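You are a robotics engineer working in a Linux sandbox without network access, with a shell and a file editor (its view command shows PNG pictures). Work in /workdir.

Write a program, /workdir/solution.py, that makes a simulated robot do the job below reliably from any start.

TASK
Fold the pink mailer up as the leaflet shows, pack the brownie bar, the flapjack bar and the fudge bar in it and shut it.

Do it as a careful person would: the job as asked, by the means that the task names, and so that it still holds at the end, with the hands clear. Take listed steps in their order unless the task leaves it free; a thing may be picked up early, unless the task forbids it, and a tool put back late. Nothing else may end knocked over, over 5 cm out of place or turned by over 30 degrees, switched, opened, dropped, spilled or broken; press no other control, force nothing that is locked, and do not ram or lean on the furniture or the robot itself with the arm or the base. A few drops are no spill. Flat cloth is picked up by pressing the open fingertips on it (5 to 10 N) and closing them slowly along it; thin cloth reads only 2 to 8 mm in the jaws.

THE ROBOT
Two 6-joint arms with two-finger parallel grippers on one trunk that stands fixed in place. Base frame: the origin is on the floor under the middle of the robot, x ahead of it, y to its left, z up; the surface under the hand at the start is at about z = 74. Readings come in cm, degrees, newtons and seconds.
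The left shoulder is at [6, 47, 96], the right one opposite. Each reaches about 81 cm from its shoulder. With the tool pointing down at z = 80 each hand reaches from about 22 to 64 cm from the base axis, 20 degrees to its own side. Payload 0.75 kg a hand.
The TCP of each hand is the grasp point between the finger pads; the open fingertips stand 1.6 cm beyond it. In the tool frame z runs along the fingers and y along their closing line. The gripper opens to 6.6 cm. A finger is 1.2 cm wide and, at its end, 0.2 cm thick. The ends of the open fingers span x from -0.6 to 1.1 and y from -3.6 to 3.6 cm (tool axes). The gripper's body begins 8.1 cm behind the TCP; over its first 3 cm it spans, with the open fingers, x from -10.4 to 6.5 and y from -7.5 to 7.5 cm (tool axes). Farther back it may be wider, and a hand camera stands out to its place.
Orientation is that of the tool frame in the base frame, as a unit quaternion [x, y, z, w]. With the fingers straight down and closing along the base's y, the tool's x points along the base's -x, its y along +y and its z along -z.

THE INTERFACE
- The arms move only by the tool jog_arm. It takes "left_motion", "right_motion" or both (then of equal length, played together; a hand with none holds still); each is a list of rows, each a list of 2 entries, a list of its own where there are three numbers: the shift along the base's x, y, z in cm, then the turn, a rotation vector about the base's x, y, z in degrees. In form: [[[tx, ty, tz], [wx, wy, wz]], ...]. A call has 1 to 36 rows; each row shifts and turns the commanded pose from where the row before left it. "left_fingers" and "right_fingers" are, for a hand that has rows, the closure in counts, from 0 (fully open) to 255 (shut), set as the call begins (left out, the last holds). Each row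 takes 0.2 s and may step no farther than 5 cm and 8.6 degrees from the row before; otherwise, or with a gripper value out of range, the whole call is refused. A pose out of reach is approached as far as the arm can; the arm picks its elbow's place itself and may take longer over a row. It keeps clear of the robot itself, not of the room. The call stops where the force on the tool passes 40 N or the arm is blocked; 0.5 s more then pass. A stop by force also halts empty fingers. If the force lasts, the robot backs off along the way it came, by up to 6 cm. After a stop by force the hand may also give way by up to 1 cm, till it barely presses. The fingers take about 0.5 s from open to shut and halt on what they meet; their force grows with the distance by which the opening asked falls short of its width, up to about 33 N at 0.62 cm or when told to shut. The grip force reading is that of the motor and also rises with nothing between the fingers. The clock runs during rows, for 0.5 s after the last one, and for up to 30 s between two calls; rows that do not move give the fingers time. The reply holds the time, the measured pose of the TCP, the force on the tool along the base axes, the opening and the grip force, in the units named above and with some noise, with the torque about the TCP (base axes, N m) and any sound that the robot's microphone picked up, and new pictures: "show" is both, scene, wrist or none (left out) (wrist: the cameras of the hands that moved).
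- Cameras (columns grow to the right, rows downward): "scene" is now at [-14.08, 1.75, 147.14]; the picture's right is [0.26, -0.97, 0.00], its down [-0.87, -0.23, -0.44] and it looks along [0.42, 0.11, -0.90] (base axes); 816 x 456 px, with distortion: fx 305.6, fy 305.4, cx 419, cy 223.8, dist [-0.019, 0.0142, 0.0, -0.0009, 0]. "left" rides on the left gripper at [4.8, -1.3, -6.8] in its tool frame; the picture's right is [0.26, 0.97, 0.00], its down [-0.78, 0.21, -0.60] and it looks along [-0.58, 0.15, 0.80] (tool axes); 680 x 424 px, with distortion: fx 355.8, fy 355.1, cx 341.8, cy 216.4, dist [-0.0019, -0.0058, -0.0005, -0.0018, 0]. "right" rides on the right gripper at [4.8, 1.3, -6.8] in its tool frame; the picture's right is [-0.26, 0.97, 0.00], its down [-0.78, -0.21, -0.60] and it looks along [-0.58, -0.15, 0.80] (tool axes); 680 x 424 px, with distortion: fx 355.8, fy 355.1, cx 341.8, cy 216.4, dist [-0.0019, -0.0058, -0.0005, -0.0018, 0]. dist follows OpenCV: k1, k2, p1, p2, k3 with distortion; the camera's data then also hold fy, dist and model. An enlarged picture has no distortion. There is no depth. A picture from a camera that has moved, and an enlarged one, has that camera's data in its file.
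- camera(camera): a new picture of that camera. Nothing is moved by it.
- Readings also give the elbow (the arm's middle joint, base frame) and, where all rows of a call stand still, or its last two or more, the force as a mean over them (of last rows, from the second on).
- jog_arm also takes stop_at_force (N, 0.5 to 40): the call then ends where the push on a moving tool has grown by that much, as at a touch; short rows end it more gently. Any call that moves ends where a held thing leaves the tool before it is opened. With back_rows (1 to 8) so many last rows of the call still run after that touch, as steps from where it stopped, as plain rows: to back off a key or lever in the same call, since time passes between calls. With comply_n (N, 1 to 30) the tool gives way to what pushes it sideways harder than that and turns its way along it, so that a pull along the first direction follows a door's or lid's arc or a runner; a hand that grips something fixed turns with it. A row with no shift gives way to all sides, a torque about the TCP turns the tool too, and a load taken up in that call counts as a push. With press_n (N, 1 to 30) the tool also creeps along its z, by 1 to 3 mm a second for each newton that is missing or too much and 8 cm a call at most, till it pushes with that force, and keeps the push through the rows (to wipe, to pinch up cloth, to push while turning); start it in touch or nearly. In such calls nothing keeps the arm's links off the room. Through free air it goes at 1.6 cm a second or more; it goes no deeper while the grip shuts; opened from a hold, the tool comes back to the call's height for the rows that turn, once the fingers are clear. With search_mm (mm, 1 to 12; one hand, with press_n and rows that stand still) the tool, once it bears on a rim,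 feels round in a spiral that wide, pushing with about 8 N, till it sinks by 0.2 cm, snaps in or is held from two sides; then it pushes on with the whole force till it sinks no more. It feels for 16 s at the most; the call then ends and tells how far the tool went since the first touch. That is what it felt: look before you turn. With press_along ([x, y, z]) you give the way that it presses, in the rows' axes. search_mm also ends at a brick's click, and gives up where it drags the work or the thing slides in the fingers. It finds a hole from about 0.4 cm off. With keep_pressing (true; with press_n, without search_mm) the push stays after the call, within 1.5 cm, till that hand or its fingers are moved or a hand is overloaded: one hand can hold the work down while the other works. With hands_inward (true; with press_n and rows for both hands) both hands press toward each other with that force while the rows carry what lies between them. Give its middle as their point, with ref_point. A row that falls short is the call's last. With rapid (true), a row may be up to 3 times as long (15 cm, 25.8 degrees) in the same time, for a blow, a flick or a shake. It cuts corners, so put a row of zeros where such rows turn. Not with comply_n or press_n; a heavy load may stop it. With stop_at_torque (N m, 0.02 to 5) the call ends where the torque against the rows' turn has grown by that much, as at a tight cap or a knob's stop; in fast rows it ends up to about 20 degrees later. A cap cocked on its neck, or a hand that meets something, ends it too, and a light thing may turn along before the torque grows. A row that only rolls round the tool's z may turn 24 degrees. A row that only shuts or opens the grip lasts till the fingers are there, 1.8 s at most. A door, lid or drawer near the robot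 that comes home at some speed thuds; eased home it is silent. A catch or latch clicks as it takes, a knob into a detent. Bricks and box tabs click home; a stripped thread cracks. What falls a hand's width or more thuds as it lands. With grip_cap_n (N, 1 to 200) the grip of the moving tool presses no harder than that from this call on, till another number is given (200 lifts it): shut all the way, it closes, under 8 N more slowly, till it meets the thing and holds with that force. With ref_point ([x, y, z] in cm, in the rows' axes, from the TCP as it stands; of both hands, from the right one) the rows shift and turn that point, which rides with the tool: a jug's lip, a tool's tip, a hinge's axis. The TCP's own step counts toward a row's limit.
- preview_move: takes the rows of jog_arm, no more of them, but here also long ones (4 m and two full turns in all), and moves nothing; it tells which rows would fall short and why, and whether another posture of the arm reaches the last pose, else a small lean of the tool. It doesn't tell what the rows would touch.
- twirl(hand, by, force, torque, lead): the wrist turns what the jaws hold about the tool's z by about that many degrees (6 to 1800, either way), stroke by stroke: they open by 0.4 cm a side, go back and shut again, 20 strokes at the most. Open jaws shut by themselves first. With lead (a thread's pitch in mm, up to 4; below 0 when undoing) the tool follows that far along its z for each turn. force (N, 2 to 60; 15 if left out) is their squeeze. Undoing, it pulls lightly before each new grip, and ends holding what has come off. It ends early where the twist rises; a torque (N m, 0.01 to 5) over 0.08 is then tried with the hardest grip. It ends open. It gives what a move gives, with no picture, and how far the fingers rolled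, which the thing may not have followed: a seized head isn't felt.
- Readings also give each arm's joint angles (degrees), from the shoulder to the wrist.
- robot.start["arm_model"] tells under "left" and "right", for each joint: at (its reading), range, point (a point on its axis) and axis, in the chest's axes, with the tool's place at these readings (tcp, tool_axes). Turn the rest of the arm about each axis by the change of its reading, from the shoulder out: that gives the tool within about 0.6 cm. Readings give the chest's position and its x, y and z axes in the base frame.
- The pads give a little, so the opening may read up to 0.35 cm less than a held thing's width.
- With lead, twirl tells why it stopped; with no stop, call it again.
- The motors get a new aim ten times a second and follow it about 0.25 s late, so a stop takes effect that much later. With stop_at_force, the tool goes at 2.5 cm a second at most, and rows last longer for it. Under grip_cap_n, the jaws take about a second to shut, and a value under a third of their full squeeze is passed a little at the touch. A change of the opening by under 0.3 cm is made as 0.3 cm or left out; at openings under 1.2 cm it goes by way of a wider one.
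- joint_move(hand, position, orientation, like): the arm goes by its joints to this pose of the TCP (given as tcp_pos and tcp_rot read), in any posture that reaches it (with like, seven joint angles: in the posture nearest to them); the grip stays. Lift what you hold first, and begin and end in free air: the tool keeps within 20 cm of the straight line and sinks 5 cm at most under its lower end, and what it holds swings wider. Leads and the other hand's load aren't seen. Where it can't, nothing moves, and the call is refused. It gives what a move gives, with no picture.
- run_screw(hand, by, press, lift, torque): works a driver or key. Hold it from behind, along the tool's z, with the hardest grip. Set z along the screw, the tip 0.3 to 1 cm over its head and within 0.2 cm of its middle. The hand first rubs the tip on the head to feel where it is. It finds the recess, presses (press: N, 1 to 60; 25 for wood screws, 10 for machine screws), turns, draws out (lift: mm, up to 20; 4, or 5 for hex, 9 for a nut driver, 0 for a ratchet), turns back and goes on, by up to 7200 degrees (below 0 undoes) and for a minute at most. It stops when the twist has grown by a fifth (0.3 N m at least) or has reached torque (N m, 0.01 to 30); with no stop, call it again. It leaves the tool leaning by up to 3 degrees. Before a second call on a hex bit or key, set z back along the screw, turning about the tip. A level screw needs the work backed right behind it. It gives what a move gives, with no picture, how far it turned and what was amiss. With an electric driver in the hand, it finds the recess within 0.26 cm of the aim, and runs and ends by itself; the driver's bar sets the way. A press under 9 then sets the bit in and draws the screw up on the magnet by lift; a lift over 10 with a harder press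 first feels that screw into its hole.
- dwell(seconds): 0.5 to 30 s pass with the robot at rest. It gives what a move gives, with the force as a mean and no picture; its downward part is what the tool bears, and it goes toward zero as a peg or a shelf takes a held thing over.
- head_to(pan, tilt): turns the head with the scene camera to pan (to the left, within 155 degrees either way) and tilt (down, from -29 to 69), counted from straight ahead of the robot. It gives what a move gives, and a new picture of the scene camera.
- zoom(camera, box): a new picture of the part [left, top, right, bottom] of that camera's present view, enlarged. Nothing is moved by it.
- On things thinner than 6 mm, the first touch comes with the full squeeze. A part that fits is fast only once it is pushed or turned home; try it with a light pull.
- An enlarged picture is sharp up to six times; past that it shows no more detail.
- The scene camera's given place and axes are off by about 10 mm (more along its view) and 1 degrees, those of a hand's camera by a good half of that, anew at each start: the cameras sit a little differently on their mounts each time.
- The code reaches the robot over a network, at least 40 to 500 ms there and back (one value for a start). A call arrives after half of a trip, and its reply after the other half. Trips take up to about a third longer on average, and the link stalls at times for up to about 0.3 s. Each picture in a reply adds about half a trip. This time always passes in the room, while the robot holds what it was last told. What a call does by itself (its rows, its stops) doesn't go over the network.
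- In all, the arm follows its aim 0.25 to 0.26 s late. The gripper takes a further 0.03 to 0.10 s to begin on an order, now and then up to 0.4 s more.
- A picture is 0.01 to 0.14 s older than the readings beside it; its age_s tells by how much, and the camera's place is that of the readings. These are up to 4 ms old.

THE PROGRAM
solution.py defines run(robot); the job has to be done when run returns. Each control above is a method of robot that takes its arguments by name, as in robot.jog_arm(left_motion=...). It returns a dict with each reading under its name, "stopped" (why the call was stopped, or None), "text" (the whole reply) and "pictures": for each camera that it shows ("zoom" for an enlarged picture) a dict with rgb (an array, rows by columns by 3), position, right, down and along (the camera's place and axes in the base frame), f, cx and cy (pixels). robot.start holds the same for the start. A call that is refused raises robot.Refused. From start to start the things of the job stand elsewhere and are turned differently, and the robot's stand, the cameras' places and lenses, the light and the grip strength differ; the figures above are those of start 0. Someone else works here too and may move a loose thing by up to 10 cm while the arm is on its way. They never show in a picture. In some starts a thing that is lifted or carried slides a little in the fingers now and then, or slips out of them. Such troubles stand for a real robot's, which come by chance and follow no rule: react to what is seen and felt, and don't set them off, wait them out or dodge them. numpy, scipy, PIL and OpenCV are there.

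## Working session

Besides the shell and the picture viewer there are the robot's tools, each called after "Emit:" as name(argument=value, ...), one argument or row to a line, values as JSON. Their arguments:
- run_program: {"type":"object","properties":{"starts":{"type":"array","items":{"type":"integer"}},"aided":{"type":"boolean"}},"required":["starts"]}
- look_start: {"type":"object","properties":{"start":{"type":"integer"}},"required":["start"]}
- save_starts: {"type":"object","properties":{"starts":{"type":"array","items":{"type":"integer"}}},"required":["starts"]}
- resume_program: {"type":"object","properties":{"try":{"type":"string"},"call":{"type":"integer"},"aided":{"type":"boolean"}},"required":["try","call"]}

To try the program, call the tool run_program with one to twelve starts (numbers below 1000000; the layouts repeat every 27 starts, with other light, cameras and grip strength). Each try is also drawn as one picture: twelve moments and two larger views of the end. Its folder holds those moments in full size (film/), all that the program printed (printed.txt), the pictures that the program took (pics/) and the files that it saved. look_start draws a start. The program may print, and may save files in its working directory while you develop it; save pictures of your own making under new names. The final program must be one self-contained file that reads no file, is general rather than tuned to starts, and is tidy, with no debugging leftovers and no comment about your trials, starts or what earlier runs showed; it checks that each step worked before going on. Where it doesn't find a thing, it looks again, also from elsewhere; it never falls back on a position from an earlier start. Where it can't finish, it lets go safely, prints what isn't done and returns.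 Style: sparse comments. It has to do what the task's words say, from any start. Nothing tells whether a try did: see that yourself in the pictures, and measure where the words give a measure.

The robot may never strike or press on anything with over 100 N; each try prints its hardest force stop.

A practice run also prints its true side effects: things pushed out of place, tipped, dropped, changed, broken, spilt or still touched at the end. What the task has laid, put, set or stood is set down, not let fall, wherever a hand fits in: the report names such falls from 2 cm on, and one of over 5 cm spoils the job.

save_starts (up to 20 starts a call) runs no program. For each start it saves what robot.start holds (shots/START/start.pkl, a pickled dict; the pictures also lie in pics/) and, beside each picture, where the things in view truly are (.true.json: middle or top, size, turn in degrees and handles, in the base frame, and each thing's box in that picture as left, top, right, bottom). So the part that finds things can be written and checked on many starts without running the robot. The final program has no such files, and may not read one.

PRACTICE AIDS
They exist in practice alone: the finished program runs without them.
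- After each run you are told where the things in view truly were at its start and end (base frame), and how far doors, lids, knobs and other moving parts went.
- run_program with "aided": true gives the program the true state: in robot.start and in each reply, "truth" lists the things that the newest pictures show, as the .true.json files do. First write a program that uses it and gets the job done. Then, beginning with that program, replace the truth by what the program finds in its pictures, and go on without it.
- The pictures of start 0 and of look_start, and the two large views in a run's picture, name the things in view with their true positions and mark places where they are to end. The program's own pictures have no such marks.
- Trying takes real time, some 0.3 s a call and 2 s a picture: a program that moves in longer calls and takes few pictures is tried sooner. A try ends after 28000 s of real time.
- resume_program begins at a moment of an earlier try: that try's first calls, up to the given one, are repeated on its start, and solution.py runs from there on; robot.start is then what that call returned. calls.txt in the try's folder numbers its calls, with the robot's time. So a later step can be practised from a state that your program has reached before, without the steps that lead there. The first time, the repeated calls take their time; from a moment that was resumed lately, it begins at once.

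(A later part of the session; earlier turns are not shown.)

```bash
cd /workdir; cat dev/p3_motion.py dev/p4_survey.py
```

```text
# ---------------------------------------------------------------- moving

ARM_SPREAD = vec(1.5, 1.5, 2.0, 4.0, 3.0, 4.0, 0.3, 0.3, 0.3, 0.4, 0.4, 0.4)
GIVE = vec(0.7, 0.2, 0.19, 0.7, 0.38, 2.0)
REACH = 59.8
PARK = vec(16, -28, 120)


class Pose:
    """A place and axes for the fingertips, and the force with which they are to push there."""

    def __init__(self, at, axes, push=(0, 0, 0)):
        self.at, self.axes, self.push = np.asarray(at, float), axes, np.asarray(push, float)

    def toward(self, other, share):
        return Pose(self.at + share * (other.at - self.at), turn(share * turn_of(other.axes @ self.axes.T)) @ self.axes,
                    self.push + share * (other.push - self.push))

    def shifted(self, by, push=(0, 0, 0)):
        return Pose(self.at + by, self.axes, push)

    def distance(self, other):
        return np.linalg.norm(other.at - self.at) + np.linalg.norm(turn_of(other.axes @ self.axes.T)) / 10

    def rows_to(self, other, step):
        return int(np.ceil(max(np.linalg.norm(other.at - self.at) / step, np.linalg.norm(other.push - self.push) / 4,
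                               np.linalg.norm(turn_of(other.axes @ self.axes.T)) / min(3 * step + 1, 6.5), 0.1)))


class Arm:
    """One arm. Its poses are those of the point between the ends of the fingers, as they truly lie.

    errors holds the joints' offsets, a shift of the shoulder and a turn of the camera on its mount.
    """

    def __init__(self, hand, start):
        self.hand, self.side = hand, SIDE[hand]
        self.errors = self.calibrated = np.zeros(12)
        self.lag = np.c_[np.zeros(6), vec(0, 0.15, 0.15, 0, 0, 0), vec(0.35, 0.55, 0.35, 0.15, 0.15, 0.2)]
        self.lag_spread = np.array([np.diag([0.2, 0.04, 0.15]) ** 2] * 6)
        self.travel = 0.0
        self.mount = None
        self.read(start)
        self.settle()

    def read(self, reply):
        if self.hand + '_tcp_pos' in reply:
            self.tcp = vec(*reply[self.hand + '_tcp_pos']), Rotation.from_quat(reply[self.hand + '_tcp_rot']).as_matrix()
            self.joints = inverse(self.hand, *self.tcp, np.delete(reply[self.hand + '_joint angles'], 2))
            self.width = reply[self.hand + '_grip_width']
            self.squeeze = reply[self.hand + '_grip_force']
            self.force = vec(*reply[self.hand + '_contact_force'])

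    def settle(self):
        """Takes the measured pose as the commanded one."""
        self.aim, self.wanted, self.drag, self.push = self.tcp, self.joints, np.zeros(6), np.zeros(3)

    def pose_at(self, joints, errors=None):
        errors = self.errors if errors is None else errors
        p, R = forward(self.hand, joints + errors[:6])[:2]
        return p + R @ TIP + errors[6:9], R

    def stretch(self, pose):
        """How far from the shoulder the wrist has to be."""
        return np.linalg.norm(pose.at - self.errors[6:9] - pose.axes @ (TIP + vec(0, 0, HAND)) - vec(6, 47 * self.side, 96))

    def joints_for(self, pose, near):
        if self.stretch(pose) > REACH:
            raise Trouble(f'the {self.hand} hand does not reach {pose.at.round(1)}')
        p = pose.at - self.errors[6:9] - pose.axes @ TIP
        return inverse(self.hand, p, pose.axes, near + self.errors[:6]) - self.errors[:6]

    def posture_for(self, path):
        """The room that the wrist's joints have along a path, and the joint angles for its first pose that give the most."""
        def room(joints):
            least = 12
            for a, b in zip(path, path[1:] + path[-1:]):
                for share in np.linspace(0, 1, a.rows_to(b, 3) + 1):
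                    q = joints = self.joints_for(a.toward(b, share), joints)
                    least = min(least, 172 - abs(q[3]), 172 - abs(q[5]), 2 * abs(q[4] + self.errors[4]) - 20, 122 - q[4], 101 + q[4])
            return least + 2 * (joints[4] * self.wanted[4] > 0)

        true = self.joints_for(path[0], self.wanted) + self.errors[:6]
        flipped = true * vec(1, 1, 1, 1, -1, 1) + vec(0, 0, 0, 180, 0, 180)
        return max(((room(q), q) for q in wrap(np.array([true, flipped]) - self.errors[:6])), key=lambda choice: choice[0])

    def lens_at(self, joints, errors=None):
        errors = self.errors if errors is None else errors
        p, R = self.pose_at(joints, errors)
        R = R @ turn(errors[9:])
        return self.mount.placed(p + R @ (self.mount.position - TIP), R @ self.mount.axes)

    @property
    def pose(self):
        return Pose(*self.pose_at(self.joints))

    @property
    def goal(self):
        return Pose(*self.pose_at(self.wanted), self.push)

    @property
    def parked(self):
        return np.abs(self.wanted[:3] - PARK).max() < 3

    def lag_causes(self, joints):
        """What a joint trails its command by: something of its own, the weight on it and friction."""
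        return np.c_[np.ones(6), weight_torque(self.hand, joints), -self.drag]

    def learn_lag(self):
        """Improves the estimate of the lag from where a move through free air has ended."""
        causes = self.lag_causes(self.wanted)
        miss = self.joints - inverse(self.hand, *self.aim, self.wanted) - (causes * self.lag).sum(1)
        self.lag_spread[:, 0, 0] += min(0.0006 * self.travel, 0.02)
        self.travel = 0.0
        for j, cause in enumerate(causes):
            noise = (0.08 if j < 3 else 0.15) + 0.5 * (abs(self.drag[j]) < 1)
            gain = self.lag_spread[j] @ cause / (cause @ self.lag_spread[j] @ cause + noise ** 2)
            self.lag[j] += gain * np.clip(miss[j], -1, 1)
            self.lag_spread[j] -= np.outer(gain, cause @ self.lag_spread[j])

    def row(self, pose):
        """The row that leads on to this pose, with a lead in each joint that makes up for its lag."""
        joints = self.joints_for(pose, self.wanted)
        self.drag = np.clip(self.drag + (joints - self.wanted) / 0.12, -1, 1)
        self.travel += np.abs(joints - self.wanted).max()
        points, axes = forward(self.hand, joints)[2:]
        torque = (np.cross(pose.at - points, pose.push / 100) * axes).sum(1)
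        aim = forward(self.hand, joints - (self.lag_causes(joints) * self.lag).sum(1) + GIVE * torque)[:2]
        row = [(aim[0] - self.aim[0]).tolist(), turn_of(aim[1] @ self.aim[1].T).tolist()]
        self.aim, self.wanted, self.push = aim, joints, pose.push
        return row


def closure(width):
    return int(round(np.clip(255 * (1 - width / OPEN), 0, 255)))


class Rig:
    """The robot with both arms."""

    def __init__(self, robot):
        self.robot = robot
        self.arms = {hand: Arm(hand, robot.start) for hand in SIDE}
        self.clicks = 0

    def call(self, name, **arguments):
        reply = getattr(self.robot, name)(**arguments)
        for arm in self.arms.values():
            arm.read(reply)
        self.clicks += str(reply.get('heard')).count('click')
        return reply

    def jump(self, arm, joints):
        """Goes by the joints, after which the commanded pose is known exactly. A refused way is tried in two parts."""
        p, R = forward(arm.hand, joints)[:2]
        try:
            self.call('joint_move', hand=arm.hand, position=p.tolist(), orientation=Rotation.from_matrix(R).as_quat().tolist(),
                      like=np.insert(joints, 2, 0).tolist())
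        except self.robot.Refused as refusal:
            print('   !! refused', arm.hand, arm.wanted.round(), joints.round())
            if np.abs(joints - arm.wanted).max() < 25:
                raise Trouble(str(refusal))
            self.jump(arm, 0.45 * arm.wanted + 0.55 * joints)
            self.jump(arm, joints)
        arm.aim, arm.wanted, arm.drag, arm.push = (p, R), joints, np.zeros(6), np.zeros(3)

    def park(self, arm):
        if not arm.parked:
            self.jump(arm, np.r_[PARK, arm.wanted[3:]])

    def park_both(self):
        for arm in self.arms.values():
            self.park(arm)

    def go(self, arm, path):
        """Goes to where a path begins. Where the wrist has to turn far, it does so out at the side."""
        joints = arm.posture_for(path)[1]
        if np.abs(joints - arm.wanted)[3:].max() > 60:
            self.park(arm)
            self.jump(arm, np.r_[PARK, joints[3:]])
        self.jump(arm, joints)

    def regain(self, goals):
        """Takes up these poses again after a stop, which has reset what both hands are told."""
        for arm, goal in goals.items():
            arm.row(goal.shifted(np.zeros(3)))
            self.jump(arm, inverse(arm.hand, *arm.aim, arm.wanted))
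        self.move({arm: [goal] for arm, goal in goals.items()})

    def move(self, paths, step=3.0, widths=None, rest=0, free=False, show=None, holding=False, **options):
        """Leads each arm through its list of poses; the lists are of one length and played together."""
        poses = {arm: [] for arm in paths}
        last = {arm: arm.goal for arm in paths}
        for leg in zip(*paths.values()):
            leg = dict(zip(paths, leg))
            n = max(last[arm].rows_to(leg[arm], step) for arm in paths)
            for arm in paths:
                poses[arm] += [last[arm].toward(leg[arm], (k + 1) / n) for k in range(n)]
            last = leg
        for arm in paths:
            poses[arm] += [last[arm]] * rest
        fingers = {arm.hand + '_fingers': closure(width) for arm, width in (widths or {}).items()}
        first, count = 0, len(next(iter(poses.values())))
        while first < count:
            rows = {arm.hand + '_motion': [arm.row(pose) for pose in poses[arm][first:first + 36]] for arm in paths}
            pictures = {'show': show} if show and first + 36 >= count else {}
            try:
                reply = self.call('jog_arm', **rows, **fingers, **pictures, **options)
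            except self.robot.Refused as refusal:
                reply = {'stopped': str(refusal)}
            if reply['stopped'] or any('out of reach' in key for key in reply):
                idle = {arm: arm.goal for arm in self.arms.values() if arm not in paths and not arm.parked}
                for arm in (*paths, *idle):
                    arm.settle()
                if holding or 'left the tool' not in (reply['stopped'] or ''):
                    raise Trouble(reply['stopped'] or 'a hand fell short of its goal')
                first += min(range(min(36, count - first)), key=lambda k: sum(arm.pose.distance(poses[arm][first + k]) for arm in paths))
                self.regain({arm: poses[arm][first] for arm in paths} | idle)
            else:
                first += 36
        for arm in paths if free else ():
            arm.learn_lag()
        return reply


# ---------------------------------------------------------------- finding things

FIRST_VIEWS = ((3, 14, 18, 0, 10, -25), (4, 14, 11, 8, 20, 10), (8, 16, 9, 0, 5, 60))
CLOSE_VIEWS = ((6, 12, 8, -15, 0, -60), (8, 26, 8, 20, 50, -110), (16, 13, 8, 15, 0, -90), (7, 22, 8, -10, 55, 30),
               (14, 12, 8, 10, 0, 75), (23, 18, 8, -25, 55, 135))
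SCENE_SPREAD = vec(1, 1, 1.5, 1, 1, 1)
DRIFT_SPREAD = vec(0.06, 0.06, 0.06, 0.15, 0.15, 0.15)


def leaning(x, y, roll=0):
    """Tool axes with the wrist leaning by x away from the robot and by y to the left."""
    return rx(-y) @ ry(x) @ rz(roll) @ DOWN


class Bench(Rig):
    """The robot and what it knows of the table."""

    def __init__(self, robot):
        super().__init__(robot)
        self.mailer = Mailer(32, 0, 0)
        self.seen_folds = self.mailer.folds
        self.scene, self.scene_error = None, np.zeros(6)
        self.views, self.lays = [], []

    def find_mounts(self, pictures):
        for arm in self.arms.values():
            picture, (p, R) = Picture(pictures[arm.hand]), arm.tcp
            arm.mount = fit_mount(picture, picture.lens.placed((picture.lens.position - p) @ R, R.T @ picture.lens.axes))[0]

    def overview(self, pan=0):
        """A picture of the whole table with the arms out of the way."""
        self.park_both()
        picture = Picture(self.call('head_to', pan=pan, tilt=48)['pictures']['scene'])
        self.scene = picture.lens
        picture.lens = picture.lens.nudged(self.scene_error)
        return picture

    def mailer_view(self):
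        """An enlarged picture of the mailer from the head's camera."""
        pixels, size = self.scene.nudged(self.scene_error).project(np.concatenate(list(self.mailer.outlines().values()))), vec(816, 456)
        half = size * np.clip(((np.ptp(pixels, axis=0) / 2 + 14) / size).max(), 0.1, 0.5)
        middle = np.clip((pixels.min(0) + pixels.max(0)) / 2, half, size - half)
        picture = Picture(self.call('zoom', camera='scene', box=np.r_[middle - half, middle + half].round().tolist())['pictures']['zoom'])
        picture.lens = picture.lens.nudged(self.scene_error)
        return picture

    def find_mailer(self, shapes=({},)):
        """Searches the whole table for the mailer in one of these shapes."""
        for pan in (0, 25, -25):
            picture = self.overview(pan)
            found = [search_mailer(picture, self.mailer.changed(folds=shape), range(-90, 91, 5)) for shape in shapes]
            found = [place_mailer(picture, mailer, (3, 1.8, 0.8))[0] for score, mailer in found if score > 0.4]
            if found:
                self.mailer = max(found, key=Likeness(picture, 2))
                return self.overview() if pan else picture
        raise Trouble('the mailer is not to be seen')

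    def align_scene(self):
        """Brings the scene camera into line with the hands, by the flat blank that both have seen."""
        self.park_both()
        self.scene_error = np.zeros(6)
        picture = self.mailer_view()
        self.scene_error, counts = fit_rims([picture], lambda x: [(picture.lens.nudged(x), self.mailer)], self.scene_error,
                                            lambda x: x / SCENE_SPREAD, (4, 2.5, 1.4, 0.7, 0.35, 0.2))
        print('   scene', self.scene_error, counts)

    def survey(self, names=(), guesses=()):
        """Finds the mailer's place and the folds named from the head's camera. The guesses are other shapes that it may have."""
        self.park_both()
        shapes = [self.mailer.folds, *(self.mailer.folds | guess for guess in guesses), self.seen_folds]
        for attempt in range(3):
            if attempt:
                self.find_mailer(shapes)
            picture = self.mailer_view()
            mailer = place_mailer(picture, self.mailer, (3, 1.5, 0.7))[0]
            mailer = max([mailer] + [mailer.changed(folds=shape) for shape in shapes], key=Likeness(picture, 4))
            self.mailer, (good, bad) = place_mailer(picture, match_folds(picture, mailer, names), (0.5, 0.25))
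            report(self, picture, names, good, bad)
            if good > 50 and bad < (0.15, 0.25, 0.5)[attempt] * good:
                self.seen_folds = self.mailer.folds
                return
        raise Trouble('the mailer does not look as it should')

    def check_place(self):
        picture = self.mailer_view()
        good, bad = agreement(picture, picture.lens, self.mailer, 1.0)
        print('   place', good, bad)
        if bad > 0.4 * good + 5:
            raise Trouble('the mailer has moved')

    def calibrate(self, stances, reaches):
        """Finds the arms' errors and the flat blank's exact place from all the hands' pictures of it."""
        arms, views, lays = list(self.arms.values()), list(self.views), self.lays + [self.mailer]
        for n in range(len(stances)):
            paths = {}
            for k, arm in enumerate(arms):
                x, y, z, pitch, lean, roll = stances[n - k]
                at = vec(max(self.mailer.x + x, 33), np.clip(self.mailer.y, -5, 5) + arm.side * y, TABLE + z)
                paths[arm] = [Pose(at + vec(0, arm.side * k, 2 * k), leaning(pitch, arm.side * lean, arm.side * roll)) for k in (1.5, 0)]
                self.go(arm, paths[arm])
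            reply = self.move(paths, rest=1, free=True, show='wrist')
            views += [(k, len(lays) - 1, arm.joints, Picture(reply['pictures'][arm.hand])) for k, arm in enumerate(arms)]

        def model(x):
            return [(arms[k].lens_at(joints, x[12 * k:12 * k + 12]), lays[n].changed(x[24 + 3 * n:])) for k, n, joints, _ in views]

        spread = np.r_[ARM_SPREAD, ARM_SPREAD, [2.5, 2.5, 3] * len(lays)]
        x = np.r_[arms[0].calibrated, arms[1].calibrated, [0, 0, 0] * len(lays)]
        x, (good, bad) = fit_rims([view[3] for view in views], model, x, lambda x: x / spread, reaches)
        print('   calib', x, good, bad, [tuple(agreement(v[3], *m).astype(int).tolist()) for v, m in zip(views, model(x))])
        if good < 100 or bad > 0.2 * good:
            raise Trouble("the hands' pictures of the blank do not agree")
        self.views, self.lays = views, [lay.changed(x[24 + 3 * n:]) for n, lay in enumerate(lays)]
        self.mailer = self.lays[-1]
        for k, arm in enumerate(arms):
            arm.errors = arm.calibrated = x[12 * k:12 * k + 12]
        self.align_scene()

    def look(self, reply, moved=0.3, folds=()):
        """Corrects the mailer's place and the folds named by the hands' pictures."""
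        arms = [arm for arm in self.arms.values() if arm.hand in reply['pictures'] and arm.width > 5]
        pictures = [Picture(reply['pictures'][arm.hand]) for arm in arms]
        n = 6 * len(arms)

        def mailer(x):
            return self.mailer.changed(x[n:n + 3], {name: self.mailer.folds[name] + a for name, a in zip(folds, x[n + 3:])})

        def errors(x, k):
            return arms[k].calibrated + np.r_[np.zeros(6), x[6 * k:6 * k + 6]]

        def model(x):
            folded = mailer(x)
            return [(arm.lens_at(arm.joints, errors(x, k)), folded) for k, arm in enumerate(arms)]

        spread = np.r_[np.tile(DRIFT_SPREAD, len(arms)), moved, moved, 3 * moved, [15] * len(folds)]
        x, (good, bad) = fit_rims(pictures, model, np.zeros(len(spread)), lambda x: x / spread, (2.5, 1.4, 0.7, 0.35, 0.15))
        for arm, picture, (lens, m) in zip(arms, pictures, model(x)): draw(picture, lens, m, 'fit_' + arm.hand)
        print('   look', x[n:n + 3], (int(good), int(bad)), {k: round(float(mailer(x).folds[k]), 1) for k in folds}, vec(mailer(x).x, mailer(x).y, mailer(x).yaw))
        if bad > good + 5:
            raise Trouble('the mailer is not where it was')
        for k, arm in enumerate(arms):
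            arm.errors = errors(x, k)
        self.mailer = mailer(x)
```

```bash
cd /workdir; cat dev/p5_fold.py dev/p6_walls.py
```

```text
# ---------------------------------------------------------------- handling card

EX, EY, UP = np.eye(3)
FINGER = 0.16
PRY_TRIES = ((-1.3, 0.3), (-1.6, 0.25), (-1.0, 0.35), (-2.0, 0.3), (-1.3, 0.15), (-0.6, 0.4), (-1.5, 0.5), (-2.4, 0.3))
DRAG_SPOTS = ((0, 20), (4, 20), (4, 13), (0, 13), (4, 7), (9, 13), (9, 7), (15, 7), (19, 12), (22, 7))
# Corners of the gripper's body, from the fingertips, in the tool's axes.
HULL = np.array([(x, s * y, z) for s in (1, -1) for x, y, z in ((2, 7.5, -8.9), (-2.5, 7.5, -8.9), (6.5, 2.9, -9.1), (-10.4, 2.1, -10.6),
                                                                 (-10.4, 2.1, -15))])


def awkwardness(arm, pose, reach):
    """How far a pose overstretches the arm or brings the hand's body near the table, the robot's plate or the leaflet."""
    x, _, z = (pose.at + HULL @ pose.axes.T).T
    excess = vec(arm.stretch(pose) - reach, TABLE + 3 - z.min(), np.minimum(19.5 - x, 86 - z).max(), (x.max() - 55) / 10)
    return 3 * excess.clip(0).sum()


def swung(start, toward, angle):
    """The direction start, turned by this angle toward a direction square to it."""
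    return start * cosd(angle) + toward * sind(angle)


class Folder(Bench):

    def at(self, point, axes, push=(0, 0, 0), mailer=None):
        mailer = mailer or self.mailer
        return Pose(mailer.to_base(point), mailer.axes @ axes, mailer.axes @ vec(*push))

    def finger_at(self, point, axes, which, width=OPEN, push=(0, 0, 0)):
        """The pose that brings the end of the finger on the side which to this point."""
        return self.at(point - axes[:, 1] * np.sign(axes[:, 1] @ which) * (width + FINGER) / 2, axes, push)

    def on_panel(self, name, point, axes, folds=None):
        """A pose that is given in the flat blank, carried along with a panel."""
        R, t = self.mailer.changed(folds=folds).frames()[name]
        return Pose(t + R @ vec(*point), R @ axes)

    def fold(self, angles):
        self.mailer = self.mailer.changed(folds=angles)

    def backed_off(self, pose, by):
        """Poses that lead back along the fingers, and then away from the standing lid or the robot's plate."""
        back = pose.shifted(-by * pose.axes[:, 2])
        x, y, z = self.mailer.from_base(back.at)
        away = vec(-3, 0, 1) * (self.mailer.folds['back'] > 60 and x > -4 and z > 4) + vec(2, 0, 6) * (back.at[0] < 30 and z < 12)
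        return [back, back.shifted(away)]

    def approach(self, paths, widths, off=5.0, show='wrist'):
        """Brings each hand along its fingers to where its path begins, and takes pictures there."""
        leads = {arm: self.backed_off(path[0], off)[::-1] + path[:1] for arm, path in paths.items()}
        for arm, path in paths.items():
            self.go(arm, leads[arm] + path[1:])
        return self.move({arm: lead[1:] for arm, lead in leads.items()}, widths=widths, rest=1, free=True, show=show, grip_cap_n=200)

    def withdraw(self, *arms, by=6.0, **options):
        return self.move({arm: [arm.goal.shifted(np.zeros(3)), *self.backed_off(arm.goal, by)] for arm in arms}, **options)

    def hovering(self, spots):
        return {arm: [self.at((*point, 2.5), axes)] for arm, (point, axes) in spots.items()}

    def press(self, spots, force=12):
        """Presses each hand's shut fingers on its spot, given as a point and tool axes."""
        self.move({arm: [self.at((*point, 0.6), axes), self.at((*point, 0.1), axes), self.at((*point, 0.1), axes, -force * UP)]
                   for arm, (point, axes) in spots.items()}, step=0.5)

    def let_go(self, *arms, by=7.0):
        """Takes pressing fingers straight up off the card, then away."""
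        lifted = {arm: arm.goal.shifted(1.5 * UP) for arm in arms}
        self.move({arm: [arm.goal.shifted(np.zeros(3)), pose, pose, *self.backed_off(pose, by)] for arm, pose in lifted.items()})

    def drag(self, target, spots):
        """Slides the mailer over the table under both hands' fingertips."""
        def poses(share, z, force=0):
            there = self.mailer.changed(share * self.mailer.way_to(target))
            return {arm: self.at((*point, z), axes, -force * UP, there) for arm, (point, axes) in spots.items()}

        def paths(*stages):
            return {arm: [stage[arm] for stage in stages] for arm in spots}

        self.approach(paths(poses(0, 2.5), poses(0, 0), poses(1, 0)), dict.fromkeys(spots, 0), show=None)
        self.press(spots, 10)
        self.check_place()
        self.move(paths(*[poses(share, 0.1, 10) for share in np.linspace(0.2, 1, 5)]), step=1.2, rest=1)
        self.mailer = self.mailer.changed(self.mailer.way_to(target))
        self.let_go(*spots)

    def flat_spots(self, target):
        """The two spots on the flat blank that lie farthest apart and stay handy while it is dragged."""
        def spots(points):
            return {arm: ((x, y * arm.side), self.mailer.axes.T @ leaning(0, 20 * arm.side)) for arm, (x, y) in zip(self.arms.values(), points)}

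        def cost(spots):
            total = 0
            for mailer in (self.mailer, target):
                poses = {arm: self.at((*point, 0), axes, mailer=mailer) for arm, (point, axes) in spots.items()}
                apart = np.subtract(*(pose.at for pose in poses.values()))
                total += 5 * sum(awkwardness(arm, pose, 56) for arm, pose in poses.items()) + 10 * max(18 - apart[1], 0) - np.linalg.norm(apart)
            return total

        return min(map(spots, itertools.product(DRAG_SPOTS, repeat=2)), key=cost)

    def pry(self, arm, name, edge, out, axes, angle, enough):
        """Raises a flat panel a little: the jaws span it, close on its edge and roll about the inner finger."""
        def pose(a, width=OPEN, z=0.0, force=0):
            roll = turn(np.cross(out, UP) * a)
            return self.at(vec(*edge, z) - (OPEN - gap) * out + roll @ out * width / 2, roll @ axes, -force * UP)

        tilt, gap = PRY_TRIES[0]
        self.look(self.approach({arm: [pose(tilt, z=6), pose(angle)]}, {arm: OPEN}, 3), 1.0, [name])
        holds = 0
        for tilt, gap in PRY_TRIES:
            if self.mailer.folds[name] >= enough or holds >= 3:
                return
            self.look(self.move({arm: [pose(tilt, z=1.8)]}, step=1.5, rest=1, free=True, show='wrist'))
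            self.move({arm: [pose(tilt, z=0.8)]}, step=0.5, rest=1, free=True)
            self.move({arm: [pose(tilt), pose(tilt, force=20)]}, step=0.4)
            self.move({arm: [pose(tilt, force=20)]}, widths={arm: OPEN - gap - 0.8}, grip_cap_n=8, rest=2)
            span = arm.width
            angles = np.r_[np.arange(tilt, 3, 0.7), 4, 6, np.linspace(10, angle, 4)]
            self.move({arm: [pose(a, span, force=np.interp(a, (8, 20), (20, 12))) for a in angles]}, step=2)
            holds += arm.squeeze > 3 and arm.width > 5.9
            reply = self.move({arm: [pose(angles[-1], span), pose(angles[-1], span, 1.5), pose(tilt, z=7), pose(tilt, z=6)]},
                              widths={arm: OPEN}, grip_cap_n=200, rest=1, show='wrist')
            self.look(reply, 1.0, [name])
        if self.mailer.folds[name] < enough:
            raise Trouble(f'the {name} would not come off the table')

    def hem(self, arm, name, along, stages, holds, seconds=0):
        """Sweeps a flap round its crease with one finger and squeezes it flat, from where it springs back to square.

        A stage gives the finger's place beyond the crease, above it and along it, the hand's slant and its opening.
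        """
        parent, pivot, axis, _ = PANELS[name]
        out = np.cross(UP, vec(*axis, 0))
        upright = self.mailer.folds[parent] if parent == 'lid' else 88

        def pose(beyond, above, place, slant, width):
            axes = tool_axes(-swung(out, along, slant), UP)
            axes = axes @ rz(180 * (axes[:, 0] @ along > 0))
            lean = np.interp(above * (beyond > 0) + 4 * (beyond <= 0), (0, 4), (self.mailer.folds[parent], upright))
            finger = self.on_panel(parent, vec(*pivot, 0) + place * along + beyond * out + above * UP, axes, {parent: lean}).at
            square = self.mailer.changed(folds={parent: upright}).frames()[parent][0]
            return Pose(finger - square[:, 2] * (width + FINGER) / 2, square @ axes)

        def sweep():
            return [pose(*stage) for stage in stages]

        stages = [(stages[0][0], stages[0][1] + 4.6 * sind(min(self.mailer.folds[name], 0)), *stages[0][2:]), *stages[1:]]
        self.approach({arm: [sweep()[0].shifted(-4 * sweep()[0].axes[:, 2])] + sweep()} | self.hovering(holds),
                      {arm: stages[0][-1]} | dict.fromkeys(holds, 0), 4, None)
        if holds:
            self.press(holds, 15)
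        for width, group in itertools.groupby(stages, lambda stage: stage[-1]):
            self.move({arm: [pose(*stage) for stage in group]}, widths={arm: width}, step=1.0, rest=1, free=width == stages[0][-1])
            if width < 1 and seconds:
                self.call('dwell', seconds=seconds)
        self.fold({name: 92})
        self.withdraw(arm, by=12, step=1.5)
        if holds:
            self.let_go(*holds)


# ---------------------------------------------------------------- the front and back walls

def carried(pose, before, after, name):
    """Where a pose gets to that rides on a panel while the mailer changes."""
    (R0, t0), (R1, t1) = before.frames()[name], after.frames()[name]
    return Pose(t1 + R1 @ R0.T @ (pose.at - t0), R1 @ R0.T @ pose.axes)


EAR_SWEEP = {
    'back': ((3.6, -1.8, 7.8, 42, 4.6), (4, 0, 7.6, 41, 4.6), (3.7, 1.7, 7.5, 38, 4.6), (3, 3, 7.7, 34, 4.6), (1.8, 3.8, 8.5, 30, 4.6),
             (0, 3.9, 9.6, 25, 4.6), (0, 3.8, 9.6, 25, 3.8), (-1.8, 3.5, 10.6, 21, 3.8), (-1.8, 0.25, 10.6, 21, 0.3),
             (-1.8, 6.0, 11, 21, OPEN), (-1.8, 7.0, 11.2, 21, OPEN), (-1.8, 6.0, 11.2, 21, OPEN)),
    'front': ((3.6, -2.0, 7.8, 42, 4.6), (4, 0, 7.6, 42, 4.6), (3.7, 1.7, 7.5, 42, 4.6), (3, 3, 7.5, 42, 4.6), (1.8, 3.8, 7.6, 42, 4.6),
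              (0, 3.9, 8.0, 42, 4.6), (0, 3.8, 8.0, 42, 3.8), (-2.0, 3.5, 8.6, 42, 3.8), (-2.0, 0.25, 8.6, 42, 0.3),
              (-2.0, 5.4, 10.5, 42, OPEN), (-2.0, 7.9, 11.3, 42, OPEN), (-2.0, 6.0, 11.3, 42, OPEN)),
}
# The outer finger's way at a side wall: Y, Z, the hand's lean and its opening.
SIDE_SCOOP = ((24.8, 2.5, 50), (23.5, 0.2, 50), (21.8, 0.2, 50), (21.2, 2.9, 52), (19.6, 5.6, 54), (16.5, 7.7, 55), (13.2, 8.3, 55),
              (10.9, 8.3, 55), (9.7, 8.25, 52))
SIDE_CREASE = ((8, 8.2, 50), (7.4, 7.7, 48), (7.3, 7, 46), (7.3, 6.2, 46))
SIDE_LEAVE = ((7.8, 8.4, 46), (11, 11, 52), (18, 12, 58))
SIDE_RAISE = ((17.5, 3.2, 64, 4.6), (13, 3.3, 64, 4.6), (9.55, 4.3, 60, 4.6))
SIDE_CLOSE = ((9.6, 4.2, 42, 4.6), (9.7, 4.0, 24, 4.6), (9.7, 3.5, 14, 3.8), (9.7, 2.8, 5, 2.6), (9.75, 2.2, 0, 1.6), (9.8, 1.8, 0, 0.9))


def side_folds(arm):
    return [f'{arm.hand} {name}' for name in ('outer', 'top', 'inner')]


class Walls(Folder):

    def behind_back(self, angle, u, y, slant, tilt, width):
        """The left hand's lower finger behind the back wall, u from its crease, coming in from the side."""
        back = swung(EX, UP, angle - 90)
        point = vec(6.1, y, CARD / 2) + u * swung(EX, UP, angle) + 0.08 * back
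        return self.finger_at(point, ry(-angle) @ rz(-slant) @ leaning(0, 90 + tilt), back, width)

    def raise_back(self, target):
        left, right = self.arms.values()
        self.pry(left, 'left wing', (18.6, 14.35), EY, DOWN, 28, 7)
        hold = (0.8, -3), leaning(0, -35)

        def scoop():
            return [self.finger_at(vec(18.6, y, z), leaning(0, 55), EY) for y, z in ((16.5, 2.5), (15.2, 0.25), (13.3, 0.25), (11, 0.35))]

        def lift():
            return [self.behind_back(*stage, OPEN) for stage in ((3, 11.5, 10, 0, -33), (12, 9, 9.3, 5, -28), (20, 7.5, 8.6, 14, -22),
                                                                 (30, 5.8, 8.4, 26, -14))]

        closing = ((38, 5.0, 8.6, 30, -7, 4.4), (45, 4.9, 8.9, 30, -2, 2.2), (50, 4.9, 9.4, 30, 0, 1.0), (54, 4.9, 10.2, 30, 0, 0))

        def swing(grip, start, angles):
            # The pinched ear is tilted back so that the hand's body stays off the table.
            stages = [start.changed(start.way_to(target) * ramp(max(angles[:k + 1]), 58, 100),
                                    {'back': angle, 'left back ear': -28 * ramp(angle, 122, 148)}) for k, angle in enumerate(angles)]
            return [carried(grip, start, stage, 'left back ear').shifted(0.15 * UP) for stage in stages]

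        there, home = list(np.linspace(54, 151, 17)), list(np.linspace(145, 88, 10))
        plan = scoop() + lift() + swing(self.behind_back(*closing[-1]), self.mailer.changed(folds={'back': 54}), there)
        reply = self.approach({left: plan, right: [self.at((*hold[0], 2.5), hold[1])]}, {left: OPEN, right: 0})
        self.look(reply, 0.6, ['left wing'])
        self.press({right: hold}, 20)
        self.move({left: scoop()[1:] + lift()[:2]}, step=0.8, free=True)
        self.move({left: lift()[2:]}, step=1.0, free=True)
        for stage in closing:
            self.fold({'back': stage[0]})
            self.move({left: [self.behind_back(*stage)]}, step=1.0, widths={left: stage[-1]}, rest=1, free=stage[-1] > 0)
        poses = swing(left.pose, self.mailer, there + home)
        self.let_go(right)
        self.park(right)
        self.move({left: poses[:len(there)]}, step=1.2, free=True, rest=1)
        self.mailer = self.mailer.changed(self.mailer.way_to(target), {'back': 151})
        self.call('dwell', seconds=30)
        self.move({left: poses[len(there):]}, step=1.2, free=True)
        self.fold({'back': 90, 'right back ear': -10, 'left wing': 2})
        self.move({left: [left.goal]}, widths={left: 3})
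        self.withdraw(left, by=9)

    def raise_front(self, most=164):
        left, right = self.arms.values()
        self.pry(left, 'front', (-12.4, 4), -EX, leaning(0, 0, -90), 26, 7)
        holds = {right: ((2.6, -8.3), leaning(-5, -45))}

        def pose(angle, radius=5.0):
            point = vec(-6.1, 3, CARD / 2) + radius * swung(-EX, UP, angle) + 0.1 * swung(-EX, UP, angle - 90)
            return self.finger_at(point, leaning(-np.interp(angle, (20, 70), (25, 42)), 0, -90), -EX)

        def path():
            return [pose(18, 7.3), pose(2, 7), pose(2.3, 5.9), pose(12, 5.3)] + [pose(a) for a in np.linspace(25, most, 12)]

        self.look(self.approach({left: path()} | self.hovering(holds), {left: OPEN, right: 0}), 0.6, ['front', 'back'])
        self.press(holds, 20)
        self.move({left: path()[1:6]}, step=0.8)
        self.move({left: path()[6:]}, step=1.2, rest=1, free=True)
        self.fold({'front': 152})
        self.call('dwell', seconds=25)
        self.move({left: path()[:9:-1] + [pose(86, 6), pose(86, 10)]}, step=1.5)
        self.fold({'front': 94, 'left front ear': -30, 'right front ear': -30})
        self.withdraw(left)
        self.let_go(right)

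    def outer_spots(self, *arms):
        return {arm: ((0, 14 * arm.side), leaning(0, 30 * arm.side)) for arm in arms}

    def turn_ear(self, arm, holder, end):
        holds = self.outer_spots(holder)
        self.hem(arm, f'{arm.hand} {end} ear', EX if end == 'back' else -EX, EAR_SWEEP[end], holds)

    def square_wall(self, arm, end):
        """Turns the front or back wall upright by its ear."""
        path = [self.at((1.4 if end == 'back' else -1.6, 9.35 * arm.side, z), leaning(-33, 0)) for z in (7.5, 3.4)]
        self.approach({arm: path}, {arm: 3.5}, show=None)
        self.move({arm: path[1:]}, step=1.5, free=True)
        self.move({arm: path[1:]}, widths={arm: 0}, grip_cap_n=12, rest=7)
        upright = carried(arm.pose, self.mailer, self.mailer.changed(folds={end: 94}), f'{arm.hand} {end} ear')
        self.move({arm: [upright.shifted(np.zeros(3), -3 * UP)]}, step=0.5, rest=2)
        self.move({arm: [upright]}, widths={arm: 2.5}, grip_cap_n=200, rest=2)
        self.fold({end: 90})
        self.withdraw(arm, by=8)

    def beside(self, arm, y, z, lean, width=OPEN, push=0):
        """The pose with the outer finger at this place in a side wall's cross section."""
        x, back = np.interp(lean, (15, 42), (-1.8, -3.3)), np.interp(lean, (15, 42), (-18, -8))
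        return self.finger_at(vec(x, y * arm.side, z), leaning(back, lean * arm.side), arm.side * EY, width, -push * UP)

    def floor_spot(self, arm):
        return {arm: ((-1.2, 5.0 * arm.side), leaning(-8, 10 * arm.side, 90 * arm.side))}

    def crease_side(self, arm, holder):
        """Raises an outer wall against the ears and bends its top in, by a push close above the crease."""
        outer, top, inner = side_folds(arm)
        flat = self.mailer.folds[outer] < 10
        if flat:
            self.pry(arm, inner, (-1.5, 22.6 * arm.side), arm.side * EY, leaning(0, 0, 180), 29, 7.5)

        def poses(stages):
            return [self.beside(arm, *stage) for stage in stages]

        holds = self.floor_spot(holder)
        reply = self.approach({arm: poses(SIDE_SCOOP + SIDE_CREASE + SIDE_LEAVE)} | self.hovering(holds), {arm: OPEN, holder: 0}, 6)
        self.look(reply, 0.6, [inner] * flat)
        self.press(holds, 20)
        self.move({arm: poses(SIDE_SCOOP)}, step=0.9, free=True)
        self.fold({outer: 90, top: 20, inner: 20})
        self.move({arm: poses(SIDE_CREASE)}, step=0.4, rest=1)
        self.fold({outer: 45, top: 40, inner: 15})
        self.move({arm: poses(SIDE_LEAVE)}, step=1.5, free=True)
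        self.withdraw(arm)
        self.let_go(holder, by=9)

    def close_side(self, arm, holder):
        """Rolls an inner wall down between the jaws and pushes its tabs into their slots."""
        outer, top, inner = side_folds(arm)

        def poses(stages):
            return [self.beside(arm, *stage) for stage in stages]

        holds = self.floor_spot(holder)
        self.approach({arm: poses(SIDE_RAISE + SIDE_CLOSE)} | self.hovering(holds), {arm: SIDE_RAISE[0][3], holder: 0}, 6, None)
        self.press(holds, 20)
        self.move({arm: poses(SIDE_RAISE)}, step=1.2, free=True)
        if self.mailer.folds[outer] < 75:
            self.clicks = 0
        self.fold({outer: 90})
        for width, stages in itertools.groupby(SIDE_CLOSE, lambda stage: stage[3]):
            if width == SIDE_CLOSE[-1][3]:
                self.let_go(holder, by=9)
                self.park(holder)
            self.move({arm: poses(stages)}, widths={arm: width}, step=0.8)
            self.fold({top: 90, inner: 90})
        self.move({arm: poses([(9.75, 1.8, 0, 0.6)])}, widths={arm: 0}, rest=5, grip_cap_n=20)
        for force in (10, 17, 24):
            if self.clicks < 2:
                self.move({arm: poses([(9.75, 1.2, 0, 0.6, force)])}, step=0.2)
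        self.move({arm: poses([(10.25, 1.8, 0, 1.6)])}, widths={arm: 1.6}, grip_cap_n=200)
        self.move({arm: poses([(12, 3, 0)])}, widths={arm: OPEN})
        self.withdraw(arm, by=9)
```

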